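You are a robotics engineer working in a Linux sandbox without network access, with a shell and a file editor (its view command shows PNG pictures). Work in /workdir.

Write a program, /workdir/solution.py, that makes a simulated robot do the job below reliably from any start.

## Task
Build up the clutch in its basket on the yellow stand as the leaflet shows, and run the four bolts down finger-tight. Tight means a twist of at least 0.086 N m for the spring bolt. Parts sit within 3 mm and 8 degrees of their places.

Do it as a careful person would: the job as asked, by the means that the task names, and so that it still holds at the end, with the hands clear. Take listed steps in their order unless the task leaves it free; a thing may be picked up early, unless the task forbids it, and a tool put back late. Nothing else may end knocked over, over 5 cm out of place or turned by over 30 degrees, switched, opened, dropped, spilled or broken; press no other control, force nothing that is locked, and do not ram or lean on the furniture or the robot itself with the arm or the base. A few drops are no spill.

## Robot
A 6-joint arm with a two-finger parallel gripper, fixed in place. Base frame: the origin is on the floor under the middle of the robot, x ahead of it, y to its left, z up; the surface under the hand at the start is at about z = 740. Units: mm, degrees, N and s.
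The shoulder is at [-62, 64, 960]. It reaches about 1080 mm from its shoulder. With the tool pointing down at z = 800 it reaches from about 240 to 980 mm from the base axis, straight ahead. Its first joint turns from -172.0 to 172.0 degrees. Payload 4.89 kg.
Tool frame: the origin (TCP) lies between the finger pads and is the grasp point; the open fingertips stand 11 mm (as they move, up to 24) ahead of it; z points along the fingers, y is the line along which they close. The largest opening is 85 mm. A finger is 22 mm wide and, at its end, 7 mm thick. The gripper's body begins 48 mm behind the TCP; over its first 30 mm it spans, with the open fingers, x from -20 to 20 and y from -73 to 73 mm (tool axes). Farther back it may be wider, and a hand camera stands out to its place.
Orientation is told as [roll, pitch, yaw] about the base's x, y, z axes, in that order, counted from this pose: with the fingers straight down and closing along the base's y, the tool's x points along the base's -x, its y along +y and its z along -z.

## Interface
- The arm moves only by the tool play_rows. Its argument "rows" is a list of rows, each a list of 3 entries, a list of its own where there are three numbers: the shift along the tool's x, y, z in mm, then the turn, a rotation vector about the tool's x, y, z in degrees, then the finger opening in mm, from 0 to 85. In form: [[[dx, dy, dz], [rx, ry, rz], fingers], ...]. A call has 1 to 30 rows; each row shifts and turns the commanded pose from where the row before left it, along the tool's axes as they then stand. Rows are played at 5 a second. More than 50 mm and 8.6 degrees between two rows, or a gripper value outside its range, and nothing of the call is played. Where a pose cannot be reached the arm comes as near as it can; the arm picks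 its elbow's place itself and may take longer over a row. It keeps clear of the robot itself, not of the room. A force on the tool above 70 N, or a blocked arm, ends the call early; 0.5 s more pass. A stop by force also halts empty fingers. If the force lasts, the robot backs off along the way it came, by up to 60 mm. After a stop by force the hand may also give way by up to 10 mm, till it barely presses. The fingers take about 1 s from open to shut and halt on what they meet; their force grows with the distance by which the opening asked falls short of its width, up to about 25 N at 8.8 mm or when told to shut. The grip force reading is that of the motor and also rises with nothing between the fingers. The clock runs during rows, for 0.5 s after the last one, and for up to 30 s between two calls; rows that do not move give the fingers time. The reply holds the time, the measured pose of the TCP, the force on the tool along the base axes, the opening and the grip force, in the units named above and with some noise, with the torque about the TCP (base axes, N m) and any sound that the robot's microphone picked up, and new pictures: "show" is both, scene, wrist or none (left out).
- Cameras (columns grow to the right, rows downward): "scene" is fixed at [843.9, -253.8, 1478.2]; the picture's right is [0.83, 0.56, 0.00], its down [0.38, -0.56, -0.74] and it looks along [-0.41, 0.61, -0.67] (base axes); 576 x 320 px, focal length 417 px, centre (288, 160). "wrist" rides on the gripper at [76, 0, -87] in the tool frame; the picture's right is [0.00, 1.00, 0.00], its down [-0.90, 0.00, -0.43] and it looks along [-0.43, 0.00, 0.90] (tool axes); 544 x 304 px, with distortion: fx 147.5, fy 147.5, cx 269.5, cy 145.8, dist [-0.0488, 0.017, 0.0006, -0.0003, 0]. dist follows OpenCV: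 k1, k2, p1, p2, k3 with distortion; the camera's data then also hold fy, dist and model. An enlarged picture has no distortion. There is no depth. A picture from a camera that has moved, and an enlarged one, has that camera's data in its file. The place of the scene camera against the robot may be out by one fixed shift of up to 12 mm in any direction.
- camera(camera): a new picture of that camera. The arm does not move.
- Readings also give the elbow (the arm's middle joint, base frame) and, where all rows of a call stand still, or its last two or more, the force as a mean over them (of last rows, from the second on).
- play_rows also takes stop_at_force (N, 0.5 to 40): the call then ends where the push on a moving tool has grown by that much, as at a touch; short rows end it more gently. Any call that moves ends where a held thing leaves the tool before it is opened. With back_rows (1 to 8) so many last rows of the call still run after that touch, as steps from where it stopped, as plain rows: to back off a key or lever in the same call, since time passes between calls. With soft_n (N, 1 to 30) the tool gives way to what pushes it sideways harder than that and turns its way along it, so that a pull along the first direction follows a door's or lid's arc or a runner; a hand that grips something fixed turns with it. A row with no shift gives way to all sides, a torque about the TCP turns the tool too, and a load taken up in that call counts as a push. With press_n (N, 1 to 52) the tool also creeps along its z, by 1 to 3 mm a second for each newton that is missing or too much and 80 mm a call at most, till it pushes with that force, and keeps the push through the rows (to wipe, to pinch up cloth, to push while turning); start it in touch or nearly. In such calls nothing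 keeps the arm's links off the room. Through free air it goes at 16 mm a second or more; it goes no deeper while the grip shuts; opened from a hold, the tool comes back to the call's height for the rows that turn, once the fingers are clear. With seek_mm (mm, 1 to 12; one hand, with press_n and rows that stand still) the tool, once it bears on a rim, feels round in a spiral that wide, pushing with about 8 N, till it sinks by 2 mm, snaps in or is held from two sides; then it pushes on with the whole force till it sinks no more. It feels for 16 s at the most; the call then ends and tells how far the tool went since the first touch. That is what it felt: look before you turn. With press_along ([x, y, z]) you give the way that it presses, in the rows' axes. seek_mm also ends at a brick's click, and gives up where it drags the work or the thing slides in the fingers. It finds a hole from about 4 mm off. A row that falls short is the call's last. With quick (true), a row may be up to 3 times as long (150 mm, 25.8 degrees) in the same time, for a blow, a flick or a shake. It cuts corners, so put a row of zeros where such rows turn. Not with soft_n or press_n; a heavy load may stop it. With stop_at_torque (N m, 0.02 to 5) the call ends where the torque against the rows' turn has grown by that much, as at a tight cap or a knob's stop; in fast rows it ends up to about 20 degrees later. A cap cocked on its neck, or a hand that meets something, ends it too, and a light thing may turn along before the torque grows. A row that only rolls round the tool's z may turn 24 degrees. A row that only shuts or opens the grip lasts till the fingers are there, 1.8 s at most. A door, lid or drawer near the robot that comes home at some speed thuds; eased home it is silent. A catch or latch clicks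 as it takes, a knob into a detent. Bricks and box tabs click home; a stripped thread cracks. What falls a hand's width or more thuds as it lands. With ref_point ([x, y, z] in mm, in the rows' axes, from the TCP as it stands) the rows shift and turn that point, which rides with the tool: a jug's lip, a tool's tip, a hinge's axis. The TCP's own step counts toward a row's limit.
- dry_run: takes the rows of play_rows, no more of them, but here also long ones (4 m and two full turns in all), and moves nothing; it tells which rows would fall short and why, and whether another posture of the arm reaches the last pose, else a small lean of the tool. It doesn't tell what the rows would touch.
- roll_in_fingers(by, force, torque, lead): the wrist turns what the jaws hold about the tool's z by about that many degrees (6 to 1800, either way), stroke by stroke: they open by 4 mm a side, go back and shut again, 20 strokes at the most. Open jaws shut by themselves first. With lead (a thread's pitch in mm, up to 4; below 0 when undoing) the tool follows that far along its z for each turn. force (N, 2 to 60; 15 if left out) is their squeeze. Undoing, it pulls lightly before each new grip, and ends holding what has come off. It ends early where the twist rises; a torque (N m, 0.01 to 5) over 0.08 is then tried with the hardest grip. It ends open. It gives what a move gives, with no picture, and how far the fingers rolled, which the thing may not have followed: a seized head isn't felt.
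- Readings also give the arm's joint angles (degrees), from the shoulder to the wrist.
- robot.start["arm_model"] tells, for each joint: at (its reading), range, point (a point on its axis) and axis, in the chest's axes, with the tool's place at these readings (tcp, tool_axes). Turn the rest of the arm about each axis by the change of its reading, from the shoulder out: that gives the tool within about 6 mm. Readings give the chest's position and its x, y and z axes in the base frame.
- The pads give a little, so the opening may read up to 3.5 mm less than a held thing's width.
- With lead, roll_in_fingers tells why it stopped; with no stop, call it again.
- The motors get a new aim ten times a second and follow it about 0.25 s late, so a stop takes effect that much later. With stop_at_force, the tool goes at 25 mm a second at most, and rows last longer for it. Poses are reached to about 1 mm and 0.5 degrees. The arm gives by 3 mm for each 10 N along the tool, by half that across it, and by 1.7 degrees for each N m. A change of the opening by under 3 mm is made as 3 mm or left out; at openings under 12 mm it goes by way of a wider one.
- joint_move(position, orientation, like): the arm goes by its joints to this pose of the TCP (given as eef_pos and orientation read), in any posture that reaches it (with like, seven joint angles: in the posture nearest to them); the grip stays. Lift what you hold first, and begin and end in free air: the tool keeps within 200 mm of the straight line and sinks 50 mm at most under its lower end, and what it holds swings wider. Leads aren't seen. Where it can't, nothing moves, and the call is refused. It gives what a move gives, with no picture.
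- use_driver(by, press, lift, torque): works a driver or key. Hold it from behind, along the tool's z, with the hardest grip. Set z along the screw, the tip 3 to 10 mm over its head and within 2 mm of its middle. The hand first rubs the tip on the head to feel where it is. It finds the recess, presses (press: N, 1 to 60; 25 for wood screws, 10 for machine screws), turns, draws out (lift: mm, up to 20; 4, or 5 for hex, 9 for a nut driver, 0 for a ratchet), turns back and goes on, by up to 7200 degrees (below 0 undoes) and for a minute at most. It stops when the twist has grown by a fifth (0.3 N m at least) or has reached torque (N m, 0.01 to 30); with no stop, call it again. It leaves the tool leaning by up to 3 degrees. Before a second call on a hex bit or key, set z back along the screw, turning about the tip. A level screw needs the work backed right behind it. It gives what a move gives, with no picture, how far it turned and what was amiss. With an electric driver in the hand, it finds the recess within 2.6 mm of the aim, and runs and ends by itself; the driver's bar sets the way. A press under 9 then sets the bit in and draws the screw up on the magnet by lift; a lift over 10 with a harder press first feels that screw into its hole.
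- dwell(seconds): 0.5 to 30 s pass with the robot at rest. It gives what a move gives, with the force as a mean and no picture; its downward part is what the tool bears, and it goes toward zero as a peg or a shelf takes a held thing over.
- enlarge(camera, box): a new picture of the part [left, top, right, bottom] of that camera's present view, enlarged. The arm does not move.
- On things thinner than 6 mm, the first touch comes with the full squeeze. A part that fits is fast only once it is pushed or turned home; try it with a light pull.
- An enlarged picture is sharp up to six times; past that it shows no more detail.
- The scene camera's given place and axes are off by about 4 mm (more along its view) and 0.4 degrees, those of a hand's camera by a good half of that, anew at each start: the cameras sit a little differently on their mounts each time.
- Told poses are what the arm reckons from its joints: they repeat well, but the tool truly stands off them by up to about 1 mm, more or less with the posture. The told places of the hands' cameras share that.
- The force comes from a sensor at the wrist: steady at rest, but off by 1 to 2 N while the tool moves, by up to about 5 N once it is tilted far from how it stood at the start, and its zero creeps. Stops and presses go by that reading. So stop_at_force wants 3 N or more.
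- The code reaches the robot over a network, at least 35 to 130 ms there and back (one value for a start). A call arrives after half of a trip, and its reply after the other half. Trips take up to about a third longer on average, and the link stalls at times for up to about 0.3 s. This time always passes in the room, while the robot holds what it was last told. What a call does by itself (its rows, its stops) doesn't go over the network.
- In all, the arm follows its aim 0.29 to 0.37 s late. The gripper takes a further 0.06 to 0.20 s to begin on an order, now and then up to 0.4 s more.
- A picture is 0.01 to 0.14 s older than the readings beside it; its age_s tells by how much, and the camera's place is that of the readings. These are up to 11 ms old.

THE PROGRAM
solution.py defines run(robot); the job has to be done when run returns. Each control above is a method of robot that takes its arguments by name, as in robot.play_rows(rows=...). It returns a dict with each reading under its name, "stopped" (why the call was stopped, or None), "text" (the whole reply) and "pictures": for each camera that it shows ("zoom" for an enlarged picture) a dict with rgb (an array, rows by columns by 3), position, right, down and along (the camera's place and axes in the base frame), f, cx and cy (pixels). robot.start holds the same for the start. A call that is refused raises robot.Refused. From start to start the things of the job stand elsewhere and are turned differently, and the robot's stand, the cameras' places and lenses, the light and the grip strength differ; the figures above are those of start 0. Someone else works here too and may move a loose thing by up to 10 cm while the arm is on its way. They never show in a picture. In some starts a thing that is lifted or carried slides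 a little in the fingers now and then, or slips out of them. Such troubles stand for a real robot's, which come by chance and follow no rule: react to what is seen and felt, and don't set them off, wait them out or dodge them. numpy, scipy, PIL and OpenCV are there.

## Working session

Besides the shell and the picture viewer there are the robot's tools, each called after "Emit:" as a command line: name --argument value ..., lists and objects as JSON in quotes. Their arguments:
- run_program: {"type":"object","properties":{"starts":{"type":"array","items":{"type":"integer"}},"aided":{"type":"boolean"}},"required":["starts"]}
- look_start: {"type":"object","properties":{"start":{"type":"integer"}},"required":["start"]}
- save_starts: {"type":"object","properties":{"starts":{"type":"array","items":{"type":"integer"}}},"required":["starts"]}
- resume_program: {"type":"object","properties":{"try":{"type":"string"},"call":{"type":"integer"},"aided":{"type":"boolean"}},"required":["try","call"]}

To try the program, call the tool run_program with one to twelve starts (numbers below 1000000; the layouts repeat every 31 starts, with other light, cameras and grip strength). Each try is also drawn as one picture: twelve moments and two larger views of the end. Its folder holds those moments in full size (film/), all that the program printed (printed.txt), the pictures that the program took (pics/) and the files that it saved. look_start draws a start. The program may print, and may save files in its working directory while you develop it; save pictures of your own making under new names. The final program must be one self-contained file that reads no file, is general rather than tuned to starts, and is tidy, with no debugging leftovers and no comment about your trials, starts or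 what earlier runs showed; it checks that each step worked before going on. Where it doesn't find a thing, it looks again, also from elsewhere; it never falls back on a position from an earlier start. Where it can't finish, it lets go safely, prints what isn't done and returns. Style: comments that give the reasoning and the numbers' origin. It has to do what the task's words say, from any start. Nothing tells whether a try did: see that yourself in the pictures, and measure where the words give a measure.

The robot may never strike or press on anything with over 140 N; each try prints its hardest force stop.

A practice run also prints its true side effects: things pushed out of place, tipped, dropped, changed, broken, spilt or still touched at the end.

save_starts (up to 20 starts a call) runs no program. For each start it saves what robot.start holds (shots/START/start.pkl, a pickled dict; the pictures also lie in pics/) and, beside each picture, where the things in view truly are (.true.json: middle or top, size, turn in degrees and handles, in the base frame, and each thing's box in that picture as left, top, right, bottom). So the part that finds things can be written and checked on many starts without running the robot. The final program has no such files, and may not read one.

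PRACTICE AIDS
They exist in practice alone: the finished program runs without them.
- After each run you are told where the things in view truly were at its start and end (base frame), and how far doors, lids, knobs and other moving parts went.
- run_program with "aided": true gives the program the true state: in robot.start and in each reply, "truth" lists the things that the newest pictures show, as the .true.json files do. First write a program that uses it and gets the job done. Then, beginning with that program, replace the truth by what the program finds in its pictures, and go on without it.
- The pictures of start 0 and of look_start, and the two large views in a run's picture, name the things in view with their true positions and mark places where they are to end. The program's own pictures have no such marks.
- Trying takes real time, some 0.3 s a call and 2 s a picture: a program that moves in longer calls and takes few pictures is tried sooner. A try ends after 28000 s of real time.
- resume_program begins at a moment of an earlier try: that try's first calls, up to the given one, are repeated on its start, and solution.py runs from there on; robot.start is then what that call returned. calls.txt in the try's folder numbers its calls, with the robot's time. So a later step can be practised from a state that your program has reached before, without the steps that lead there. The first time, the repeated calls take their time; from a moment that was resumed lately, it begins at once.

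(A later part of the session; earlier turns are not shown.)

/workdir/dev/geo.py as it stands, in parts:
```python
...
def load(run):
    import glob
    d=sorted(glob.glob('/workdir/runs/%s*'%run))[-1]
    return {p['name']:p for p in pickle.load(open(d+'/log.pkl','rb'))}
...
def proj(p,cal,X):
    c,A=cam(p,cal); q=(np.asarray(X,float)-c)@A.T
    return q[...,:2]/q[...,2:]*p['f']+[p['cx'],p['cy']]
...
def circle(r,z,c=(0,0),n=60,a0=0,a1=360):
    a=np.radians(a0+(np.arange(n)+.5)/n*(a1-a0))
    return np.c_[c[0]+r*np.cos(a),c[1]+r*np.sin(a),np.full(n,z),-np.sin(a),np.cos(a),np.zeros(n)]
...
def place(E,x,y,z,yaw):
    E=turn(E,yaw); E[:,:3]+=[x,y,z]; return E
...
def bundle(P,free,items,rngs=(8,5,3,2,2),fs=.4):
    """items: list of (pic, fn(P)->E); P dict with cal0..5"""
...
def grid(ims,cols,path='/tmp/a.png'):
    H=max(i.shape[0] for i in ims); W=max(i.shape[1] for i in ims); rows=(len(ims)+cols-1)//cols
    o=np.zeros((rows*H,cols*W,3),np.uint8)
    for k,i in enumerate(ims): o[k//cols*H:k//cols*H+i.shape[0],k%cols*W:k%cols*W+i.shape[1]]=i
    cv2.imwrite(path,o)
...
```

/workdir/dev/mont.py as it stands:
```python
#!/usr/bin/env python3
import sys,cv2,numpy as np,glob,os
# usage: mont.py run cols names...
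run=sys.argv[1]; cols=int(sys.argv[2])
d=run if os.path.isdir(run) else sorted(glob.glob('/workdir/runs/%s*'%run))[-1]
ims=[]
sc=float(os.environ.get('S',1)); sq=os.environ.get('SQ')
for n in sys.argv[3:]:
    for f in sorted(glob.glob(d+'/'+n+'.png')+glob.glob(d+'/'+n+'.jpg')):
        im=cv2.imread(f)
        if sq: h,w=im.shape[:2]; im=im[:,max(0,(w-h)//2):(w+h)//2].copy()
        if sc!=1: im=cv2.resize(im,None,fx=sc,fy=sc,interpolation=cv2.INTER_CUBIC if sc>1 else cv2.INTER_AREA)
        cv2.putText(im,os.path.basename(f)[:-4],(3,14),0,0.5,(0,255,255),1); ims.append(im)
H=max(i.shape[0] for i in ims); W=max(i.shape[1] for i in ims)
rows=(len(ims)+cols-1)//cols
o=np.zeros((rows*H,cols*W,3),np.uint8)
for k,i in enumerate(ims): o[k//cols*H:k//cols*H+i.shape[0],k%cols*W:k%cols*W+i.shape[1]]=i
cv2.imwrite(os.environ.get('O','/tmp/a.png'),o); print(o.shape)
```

Emit:
run_program --starts '[0]' --aided true

```text
start 0: the program ran to its end; ended at 101 s after 90 calls; force stops 0; side effects: none; picture: runs/006_start0/film.png
truly, at the start (base frame, mm): clutch basket middle [420.0, 370.0, 766.0], turned 0.0 degrees; thrust washer middle [173.0, 319.0, 758.0], turned -1.0 degrees; clutch hub middle [281.0, 186.0, 772.0], turned -67.0 degrees; friction plate middle [96.0, 246.0, 758.0], turned -1.0 degrees; steel plate middle [757.0, 265.0, 758.0], turned 0.0 degrees; friction plate middle [99.0, 396.0, 758.0], turned -1.0 degrees; steel plate middle [757.0, 415.0, 758.0], turned 0.0 degrees; friction plate middle [249.0, 392.0, 758.0], turned -1.0 degrees; pressure plate middle [629.0, 400.0, 760.0], turned -83.0 degrees; lifter pin middle [665.0, 222.0, 760.0], turned 164.0 degrees; clutch spring middle [639.0, 314.0, 761.0], turned 112.0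 degrees; clutch spring middle [470.0, 260.0, 752.0], turned 59.0 degrees; clutch spring middle [464.0, 491.0, 752.0], turned 99.0 degrees; clutch spring middle [680.0, 165.0, 748.0], turned -172.0 degrees; spring bolt middle [655.0, 265.0, 764.0], turned 0.0 degrees; spring bolt middle [607.0, 313.0, 764.0], turned 0.0 degrees
truly, at the end (base frame, mm): clutch basket middle [420.0, 370.0, 766.0], turned 0.0 degrees; thrust washer middle [173.0, 319.0, 758.0], turned -1.0 degrees; clutch hub middle [281.0, 186.0, 772.0], turned -67.0 degrees; friction plate middle [96.0, 246.0, 758.0], turned -1.0 degrees; steel plate middle [757.0, 265.0, 758.0], turned 0.0 degrees; friction plate middle [99.0, 396.0, 758.0], turned -1.0 degrees; steel plate middle [757.0, 415.0, 758.0], turned 0.0 degrees; friction plate middle [249.0, 392.0, 758.0], turned -1.0 degrees; pressure plate middle [629.0, 400.0, 760.0], turned -83.0 degrees; lifter pin middle [665.0, 222.0, 760.0], turned 164.0 degrees; clutch spring middle [639.0, 314.0, 761.0], turned 112.0 degrees; clutch spring middle [470.0, 260.0, 752.0], turned 59.0 degrees; clutch spring middle [464.0, 491.0, 752.0], turned 99.0 degrees; clutch spring middle [680.0, 165.0, 748.0], turned -172.0 degrees; spring bolt middle [655.0, 265.0, 764.0], turned 0.0 degrees; spring bolt middle [607.0, 313.0, 764.0], turned 0.0 degrees
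in row 5: the force on the tool changed by as much as was asked; the commanded pose now lies on the row's line, as far along as the tool got

  dwell t 70.0 p [419.2, 230.5, 762.2] [0.1, 0.2, 0.0] F [-0.1, -0.2, 0.4] T [0.02, 0.03, -0.01] w 40.2 0.0 None
STOP stopped in row 5: the force on the tool changed by as much as was asked; the commanded pose now lies on the row's line, as far along as the tool got
touch 25 t 74.0 p [420.6, 230.2, 763.8] [0.0, -0.4, 0.0] F [0.3, -0.2, 0.9] T [0.02, 0.05, -0.01] w 25.2 0.1 stopped in row 5: the force on the tool changed by as much as was asked; the commanded pose now lies on the row's line, as far along as the tool got

  dwell t 75.1 p [420.6, 230.2, 763.9] [0.0, -0.4, 0.0] F [0.3, -0.1, 0.5] T [0.01, 0.03, -0.01] w 25.2 0.1 None
   +1 t 76.4 p [420.6, 230.2, 763.8] [0.0, -0.4, 0.0] F [0.1, -0.2, 3.0] T [0.01, 0.09, -0.01] w 25.2 0.1 None
   +1 t 77.8 p [420.6, 230.2, 763.8] [0.0, -0.4, 0.0] F [-0.7, -0.8, 5.8] T [0.08, 0.13, -0.01] w 25.2 0.0 None
   +1 t 79.1 p [420.6, 230.3, 763.8] [0.0, -0.3, 0.0] F [-1.7, -0.8, 8.4] T [0.05, 0.09, -0.01] w 25.5 0.2 None
   +1 t 80.4 p [420.7, 230.3, 763.7] [0.0, -0.1, 0.0] F [-1.7, -1.0, 11.4] T [0.02, 0.18, -0.03] w 25.5 0.4 None
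   +1 t 81.8 p [420.7, 230.4, 763.7] [0.0, -0.1, 0.0] F [-2.5, -1.0, 14.4] T [0.02, 0.22, -0.02] w 25.5 0.7 None
   +1 t 83.1 p [420.7, 230.4, 763.6] [0.0, -0.1, 0.0] F [-3.0, -0.6, 17.5] T [-0.07, 0.24, -0.02] w 25.9 0.9 None
STOP stopped in row 3: the force on the tool changed by as much as was asked; the commanded pose now lies on the row's line, as far along as the tool got
touch 12 t 86.9 p [419.5, 229.8, 764.2] [0.1, 0.1, 0.0] F [0.6, -0.5, 0.9] T [0.1, 0.04, -0.02] w 11.5 0.1 stopped in row 3: the force on the tool changed by as much as was asked; the commanded pose now lies on the row's line, as far along as the tool got

  dwell t 88.0 p [419.4, 229.8, 764.2] [0.1, 0.0, 0.0] F [0.3, -0.1, 0.3] T [0.03, 0.07, -0.01] w 11.5 0.0 None
STOP stopped in row 5: the force on the tool changed by as much as was asked; the commanded pose now lies on the row's line, as far along as the tool got
touch 0 t 92.0 p [420.5, 229.4, 764.0] [0.1, 0.1, 0.0] F [0.9, -0.1, 1.4] T [0.05, 0.11, -0.01] w 0.0 20.3 stopped in row 5: the force on the tool changed by as much as was asked; the commanded pose now lies on the row's line, as far along as the tool got

  dwell t 93.1 p [420.5, 229.3, 764.0] [0.1, 0.1, 0.0] F [0.1, 0.2, 0.6] T [-0.01, 0.03, 0.0] w 0.0 20.0 None
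```

```bash
cd /workdir; cat runs/006*/printed.txt | cut -c1-150; dev/mont.py 006 2 f0 f12 f25 f60
```

```text
first err [-0.1  0.6  0.4] [-0.27  0.07  0.1 ] [30.9, 11.5, 0.0, 115.1, 126.4, 90.2, 0.8]
up err [-0.2  0.1  0.4] [-0.27  0.07  0.1 ] [30.9, 11.1, 0.0, 114.7, 125.6, 90.2, 0.8]
 back err [0.  0.5 0.4] [-0.22 -0.01  0.1 ] [30.9, 11.5, 0.0, 115.1, 126.4, 90.2, 0.8]
up err [-0.3  0.2  0.1] [-0.27  0.07  0.1 ] [30.9, 11.1, 0.0, 114.8, 125.7, 90.2, 0.8]
 back err [-0.2  0.6  0.1] [-0.22 -0.01  0.1 ] [30.9, 11.6, 0.0, 115.1, 126.5, 90.2, 0.8]
up err [-0.1  0.4  0. ] [-0.27  0.07  0.1 ] [30.9, 11.1, 0.0, 114.8, 125.7, 90.2, 0.8]
 back err [-0.1  0.3  0.1] [-0.22 -0.01  0.1 ] [30.9, 11.6, 0.0, 115.1, 126.5, 90.2, 0.8]
x err [0. 0. 0.] [-0.27  0.07  0.  ] [30.6, 12.0, 0.0, 114.6, 126.4, 90.2, 0.5]
 back err [-0.4  0.3  0.2] [-0.22 -0.01  0.1 ] [30.9, 11.5, 0.0, 115.1, 126.5, 90.2, 0.8]
x err [-0.2  0.1  0. ] [-0.27  0.07  0.  ] [30.6, 12.0, 0.0, 114.6, 126.4, 90.2, 0.5]
 back err [-0.1  0.9  0.5] [-0.22 -0.01  0.1 ] [30.9, 11.6, 0.0, 115.1, 126.5, 90.2, 0.8]
x err [0.1 0.3 0.1] [-0.27  0.07  0.  ] [30.5, 12.0, 0.0, 114.5, 126.3, 90.2, 0.5]
 back err [0.1 0.5 0.2] [-0.22 -0.01  0.1 ] [30.9, 11.6, 0.0, 115.1, 126.5, 90.2, 0.8]
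creep 1 err [-0.1  0.5  0.1] [-0.27  0.07  0.1 ] [30.9, 11.6, 0.0, 115.1, 126.5, 90.2, 0.8]
creep 2 err [-0.4  0.5  0.1] [-0.27  0.07  0.1 ] [30.9, 11.6, 0.0, 115.1, 126.5, 90.2, 0.8]
creep 3 err [-0.6  0.5  0.1] [-0.27  0.07  0.1 ] [30.9, 11.6, 0.0, 115.1, 126.5, 90.2, 0.8]
creep 4 err [0.4 0.3 0.2] [-0.27  0.07  0.1 ] [30.8, 11.7, 0.0, 114.9, 126.4, 90.2, 0.7]
creep 5 err [-0.1  0.4  0.3] [-0.27  0.07  0.1 ] [30.8, 11.6, 0.0, 115.0, 126.5, 90.2, 0.7]
creep 6 err [-0.4  0.4  0.3] [-0.27  0.07  0.1 ] [30.8, 11.6, 0.0, 115.0, 126.5, 90.2, 0.7]
creep 7 err [-0.6  0.4  0.3] [-0.27  0.07  0.1 ] [30.8, 11.6, 0.0, 115.0, 126.5, 90.2, 0.7]
creep 8 err [-0.2  0.8  0.1] [-0.27  0.07  0.1 ] [30.8, 11.8, 0.0, 114.8, 126.4, 90.2, 0.8]
creep 9 err [-0.4  0.9  0.2] [-0.27  0.07  0.1 ] [30.8, 11.8, 0.0, 114.8, 126.4, 90.2, 0.8]
creep 10 err [-0.6  0.9  0.2] [-0.27  0.07  0.1 ] [30.8, 11.8, 0.0, 114.8, 126.4, 90.2, 0.8]
creep 11 err [-0.9  0.9  0.2] [-0.27  0.07  0.1 ] [30.8, 11.8, 0.0, 114.8, 126.4, 90.2, 0.8]
creep 12 err [-0.5  0.   0.3] [-0.27  0.07  0.1 ] [30.7, 11.7, 0.0, 114.8, 126.4, 90.2, 0.6]
creep 13 err [-0.1  0.5  0. ] [-0.27  0.07  0.1 ] [30.7, 11.9, 0.0, 114.7, 126.4, 90.2, 0.6]
creep 14 err [-0.3  0.6  0.1] [-0.27  0.07  0.1 ] [30.7, 11.9, 0.0, 114.7, 126.4, 90.2, 0.6]
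creep 15 err [-0.6  0.6  0.1] [-0.27  0.07  0.1 ] [30.7, 11.9, 0.0, 114.7, 126.4, 90.2, 0.6]
down 1 err [-0.6  0.5  0. ] [-0.27  0.07  0.1 ] [30.7, 12.0, 0.0, 114.8, 126.7, 90.2, 0.6]
down 2 err [-0.6  0.5  0.4] [-0.27  0.07  0.1 ] [30.7, 12.1, 0.0, 114.9, 126.8, 90.2, 0.6]
down 3 err [-0.4  0.5 -0.3] [-0.27  0.07  0.1 ] [30.7, 12.3, 0.0, 115.0, 127.1, 90.2, 0.6]
down 4 err [-0.4  0.6  0.4] [-0.27  0.07  0.1 ] [30.7, 12.4, 0.0, 115.1, 127.3, 90.2, 0.6]
down 5 err [-0.6  0.8  0.1] [-0.27  0.07  0.1 ] [30.7, 12.6, 0.0, 115.2, 127.6, 90.2, 0.6]
down 6 err [-0.4  0.4  0.6] [-0.27  0.07  0.1 ] [30.7, 12.6, 0.0, 115.3, 127.8, 90.2, 0.6]
down 7 err [-0.4  0.7  0.1] [-0.22 -0.01  0.1 ] [30.7, 12.8, 0.0, 115.4, 128.1, 90.2, 0.6]
down 8 err [-0.4  0.6  0.5] [-0.22 -0.01  0.1 ] [30.7, 12.9, 0.0, 115.5, 128.3, 90.2, 0.6]
down 9 err [-0.6  0.8  0. ] [-0.22 -0.01  0.1 ] [30.7, 13.1, 0.0, 115.6, 128.6, 90.2, 0.6]
down 10 err [-0.6  0.7  0.4] [-0.27  0.07  0.1 ] [30.7, 13.2, 0.0, 115.7, 128.7, 90.2, 0.7]
yaw 1 err [-0.6  0.7  0.4] [-0.27  0.07 -0.15] [30.7, 13.2, 0.0, 115.7, 128.7, 90.2, 0.7]
yaw 2 err [-0.6  0.7  0.4] [-0.22 -0.02  0.1 ] [30.7, 13.2, 0.0, 115.7, 128.7, 90.2, 0.2]
yaw 3 err [-0.6  0.7  0.4] [-0.27  0.07 -0.15] [30.7, 13.2, 0.0, 115.7, 128.7, 90.2, 0.2]
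yaw 4 err [-0.4  0.7  0.4] [-0.22 -0.02  0.1 ] [30.7, 13.2, 0.0, 115.7, 128.7, 90.2, -0.4]
yaw 5 err [-0.4  0.7  0.4] [-0.22 -0.02 -0.15] [30.7, 13.2, 0.0, 115.7, 128.7, 90.2, -0.3]
yaw 6 err [-0.4  0.7  0.5] [-0.22 -0.02  0.1 ] [30.7, 13.2, 0.0, 115.7, 128.7, 90.2, -0.9]
yaw 7 err [-0.4  0.7  0.5] [-0.22 -0.02 -0.15] [30.7, 13.2, 0.0, 115.7, 128.7, 90.2, -0.8]
yaw 8 err [-0.4  0.7  0.5] [-0.22 -0.02  0.1 ] [30.7, 13.2, 0.0, 115.7, 128.7, 90.2, -1.3]
STOP stopped in row 7: the force on the tool changed by as much as was asked; the commanded pose now lies on the row's line, as far along as the tool 
touch 85 t 53.0 p [419.8, 230.6, 750.8] [0.1, 0.2, 0.0] F [0.6, 0.1, 1.3] T [0.02, 0.04, 0.01] w 85.0 0.1 stopped in row 7: the force on the tool chan
time: 53.0
eef_pos: [419.8, 230.6, 750.8]
orientation: [0.1, 0.2, 0.0]
wrist_force: [0.6, 0.1, 1.3]
wrist_torque: [0.02, 0.04, 0.01]
gripper_width: 85.0
grasp_force: 0.1
joint angles: [14.3, 21.6, 0.0, 136.0, 157.4, 89.9, 14.3]
elbow: [210.0, 45.1, 1355.2]
joints allow a turn about the tool's z of: [160.0, -190.0]
chest position: [-0.0, -0.2, 959.9]
chest axes: [[1.0, 0.0, 0.0], [0.0, 1.0, 0.0], [0.0, 0.0, 1.0]]
stopped in row 7: the force on the tool changed by as much as was asked; the commanded pose now lies on the row's line, as far along as the tool got
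  dwell t 54.1 p [419.7, 230.6, 750.8] [0.0, 0.2, 0.0] F [0.1, -0.6, 0.9] T [0.1, 0.0, -0.01] w 85.0 0.2 None
STOP stopped in row 6: the force on the tool changed by as much as was asked; the commanded pose now lies on the row's line, as far along as the tool 
touch 70 t 58.4 p [419.9, 229.5, 756.0] [0.1, 0.1, 0.0] F [-0.1, -0.1, 2.3] T [0.03, 0.0, -0.03] w 70.3 0.2 stopped in row 6: the force on the tool ch

  dwell t 59.5 p [419.9, 229.5, 756.0] [0.1, 0.1, 0.0] F [-0.3, -0.5, 1.0] T [0.06, 0.02, -0.02] w 70.3 0.4 None
STOP stopped in row 5: the force on the tool changed by as much as was asked; the commanded pose now lies on the row's line, as far along as the tool 
touch 55 t 63.7 p [420.8, 229.8, 760.2] [-0.3, -0.1, 0.0] F [0.2, -0.8, 1.7] T [0.08, 0.08, -0.01] w 55.6 0.0 stopped in row 5: the force on the tool 

  dwell t 64.8 p [420.7, 229.9, 760.2] [-0.3, -0.1, 0.0] F [0.4, -1.0, 1.1] T [0.1, 0.05, -0.01] w 55.3 0.1 None
STOP stopped in row 5: the force on the tool changed by as much as was asked; the commanded pose now lies on the row's line, as far along as the tool 
touch 40 t 68.9 p [419.0, 230.5, 762.2] [0.1, 0.2, 0.0] F [-0.6, -0.1, 2.4] T [0.03, 0.05, 0.0] w 40.2 0.0 stopped in row 5: the force on the tool cha

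  dwell t 70.0 p [419.2, 230.5, 762.2] [0.1, 0.2, 0.0] F [-0.1, -0.2, 0.4] T [0.02, 0.03, -0.01] w 40.2 0.0 None
STOP stopped in row 5: the force on the tool changed by as much as was asked; the commanded pose now lies on the row's line, as far along as the tool 
touch 25 t 74.0 p [420.6, 230.2, 763.8] [0.0, -0.4, 0.0] F [0.3, -0.2, 0.9] T [0.02, 0.05, -0.01] w 25.2 0.1 stopped in row 5: the force on the tool c

  dwell t 75.1 p [420.6, 230.2, 763.9] [0.0, -0.4, 0.0] F [0.3, -0.1, 0.5] T [0.01, 0.03, -0.01] w 25.2 0.1 None
   +1 t 76.4 p [420.6, 230.2, 763.8] [0.0, -0.4, 0.0] F [0.1, -0.2, 3.0] T [0.01, 0.09, -0.01] w 25.2 0.1 None
   +1 t 77.8 p [420.6, 230.2, 763.8] [0.0, -0.4, 0.0] F [-0.7, -0.8, 5.8] T [0.08, 0.13, -0.01] w 25.2 0.0 None
   +1 t 79.1 p [420.6, 230.3, 763.8] [0.0, -0.3, 0.0] F [-1.7, -0.8, 8.4] T [0.05, 0.09, -0.01] w 25.5 0.2 None
   +1 t 80.4 p [420.7, 230.3, 763.7] [0.0, -0.1, 0.0] F [-1.7, -1.0, 11.4] T [0.02, 0.18, -0.03] w 25.5 0.4 None
   +1 t 81.8 p [420.7, 230.4, 763.7] [0.0, -0.1, 0.0] F [-2.5, -1.0, 14.4] T [0.02, 0.22, -0.02] w 25.5 0.7 None
   +1 t 83.1 p [420.7, 230.4, 763.6] [0.0, -0.1, 0.0] F [-3.0, -0.6, 17.5] T [-0.07, 0.24, -0.02] w 25.9 0.9 None
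STOP stopped in row 3: the force on the tool changed by as much as was asked; the commanded pose now lies on the row's line, as far along as the tool 
touch 12 t 86.9 p [419.5, 229.8, 764.2] [0.1, 0.1, 0.0] F [0.6, -0.5, 0.9] T [0.1, 0.04, -0.02] w 11.5 0.1 stopped in row 3: the force on the tool cha

  dwell t 88.0 p [419.4, 229.8, 764.2] [0.1, 0.0, 0.0] F [0.3, -0.1, 0.3] T [0.03, 0.07, -0.01] w 11.5 0.0 None
STOP stopped in row 5: the force on the tool changed by as much as was asked; the commanded pose now lies on the row's line, as far along as the tool 
touch 0 t 92.0 p [420.5, 229.4, 764.0] [0.1, 0.1, 0.0] F [0.9, -0.1, 1.4] T [0.05, 0.11, -0.01] w 0.0 20.3 stopped in row 5: the force on the tool cha

  dwell t 93.1 p [420.5, 229.3, 764.0] [0.1, 0.1, 0.0] F [0.1, 0.2, 0.6] T [-0.01, 0.03, 0.0] w 0.0 20.0 None
(614, 1088, 3)
```

```bash
cd /workdir/dev; cat > m4.py <<'EOF'
from geo import *
L=load('005'); P0=pickle.load(open('P0.pkl','rb')); c=np.array([P0['c%d'%i] for i in range(6)])
def side(p,o,u,v,hu,hv,res):
    # picture laid on the plane through o spanned by u,v
    a=(np.arange(int(2*hu/res))+.5)*res-hu; b=(np.arange(int(2*hv/res))+.5)*res-hv
    X,Y=np.meshgrid(a,-b); Q=np.array(o)+X[...,None]*np.array(u)+Y[...,None]*np.array(v)
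    uv=proj(p,c,Q).astype(np.float32); im=cv2.remap(p['rgb'],uv[...,0],uv[...,1],cv2.INTER_CUBIC)[:,:,::-1].copy()
    for t in range(-int(hu),int(hu)+1): k=int((t+hu)/res); cv2.line(im,(k,int(hv/res)-(5 if t%5==0 else 2)),(k,int(hv/res)),(0,255,0),1)
    for t in range(-int(hv),int(hv)+1): k=int((t+hv)/res); cv2.line(im,(int(hu/res),k),(int(hu/res)+(8 if t%5==0 else 3),k),(0,255,0),1)
    return im
x,y=P0['x'],P0['y']
ims=[side(L['s8'],[x-7.8,y,775],[0,1,0],[0,0,1],20,20,.08), side(L['b8'],[x-58.7,y,780],[0,1,0],[0,0,1],20,20,.08),
 side(L['b2'],[x,y+50,792],[1,0,0],[0,1,0],20,20,.08)]
for n,o in (('pin1',[665,222,760]),('bolt1',[655,265,765])):
    p=L[n]; d=np.array(o)-p['position']; d[2]=0; d/=np.linalg.norm(d); ims.append(side(p,o,[d[1],-d[0],0],[0,0,1],20,20,.08))
ims.append(side(L['bl3'],[528,266,752],[1,0,0],[0,1,0],20,20,.08))
grid(ims,3)
base={k:P0[k] for k in P0 if k[0]=='c'}
L4=load('004')
def pl(P,E): return place(E,P['x'],P['y'],0,0)
P=dict(base,x=607,y=265,z=765,ro=8,ri=4)
P=bundle(P,['x','y','z','ro','ri'],[(p,lambda P:pl(P,np.vstack([circle(P['ro'],P['z'],n=24),circle(P['ri'],P['z'],n=24)]))) for p in (L['sm0'],L['bl1'],L4['bolt_lying'])],(8,5,3,2))
P=dict(base,x=639,y=314,z=773,ro=8.5,ri=6)
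P=bundle(P,['x','y','z','ro','ri'],[(p,lambda P:pl(P,np.vstack([circle(P['ro'],P['z'],n=24),circle(P['ri'],P['z'],n=24)]))) for p in (L['sm0'],L['spr1'],L4['spring'])],(8,5,3,2))
P=dict(base,x=665,y=222,z=771,ro=7)
P=bundle(P,['x','y','z','ro'],[(p,lambda P:pl(P,circle(P['ro'],P['z'],n=24))) for p in (L['sm0'],L['pin1'],L4['pin'])],(8,5,3,2))
EOF
python3 m4.py; O=/tmp/b.png ./mont.py 006 2 f0 f12 f25 f60
```

```text
n 109 med 0.287 inl 0.83 {'x': 607.77, 'y': 264.99, 'z': 765.33, 'ro': 7.91, 'ri': 4.45}
n 127 med 0.407 inl 0.77 {'x': 639.39, 'y': 313.35, 'z': 773.81, 'ro': 9.14, 'ri': 6.24}
n 63 med 0.3 inl 0.89 {'x': 665.41, 'y': 222.08, 'z': 771.26, 'ro': 6.83}
(614, 1088, 3)
```

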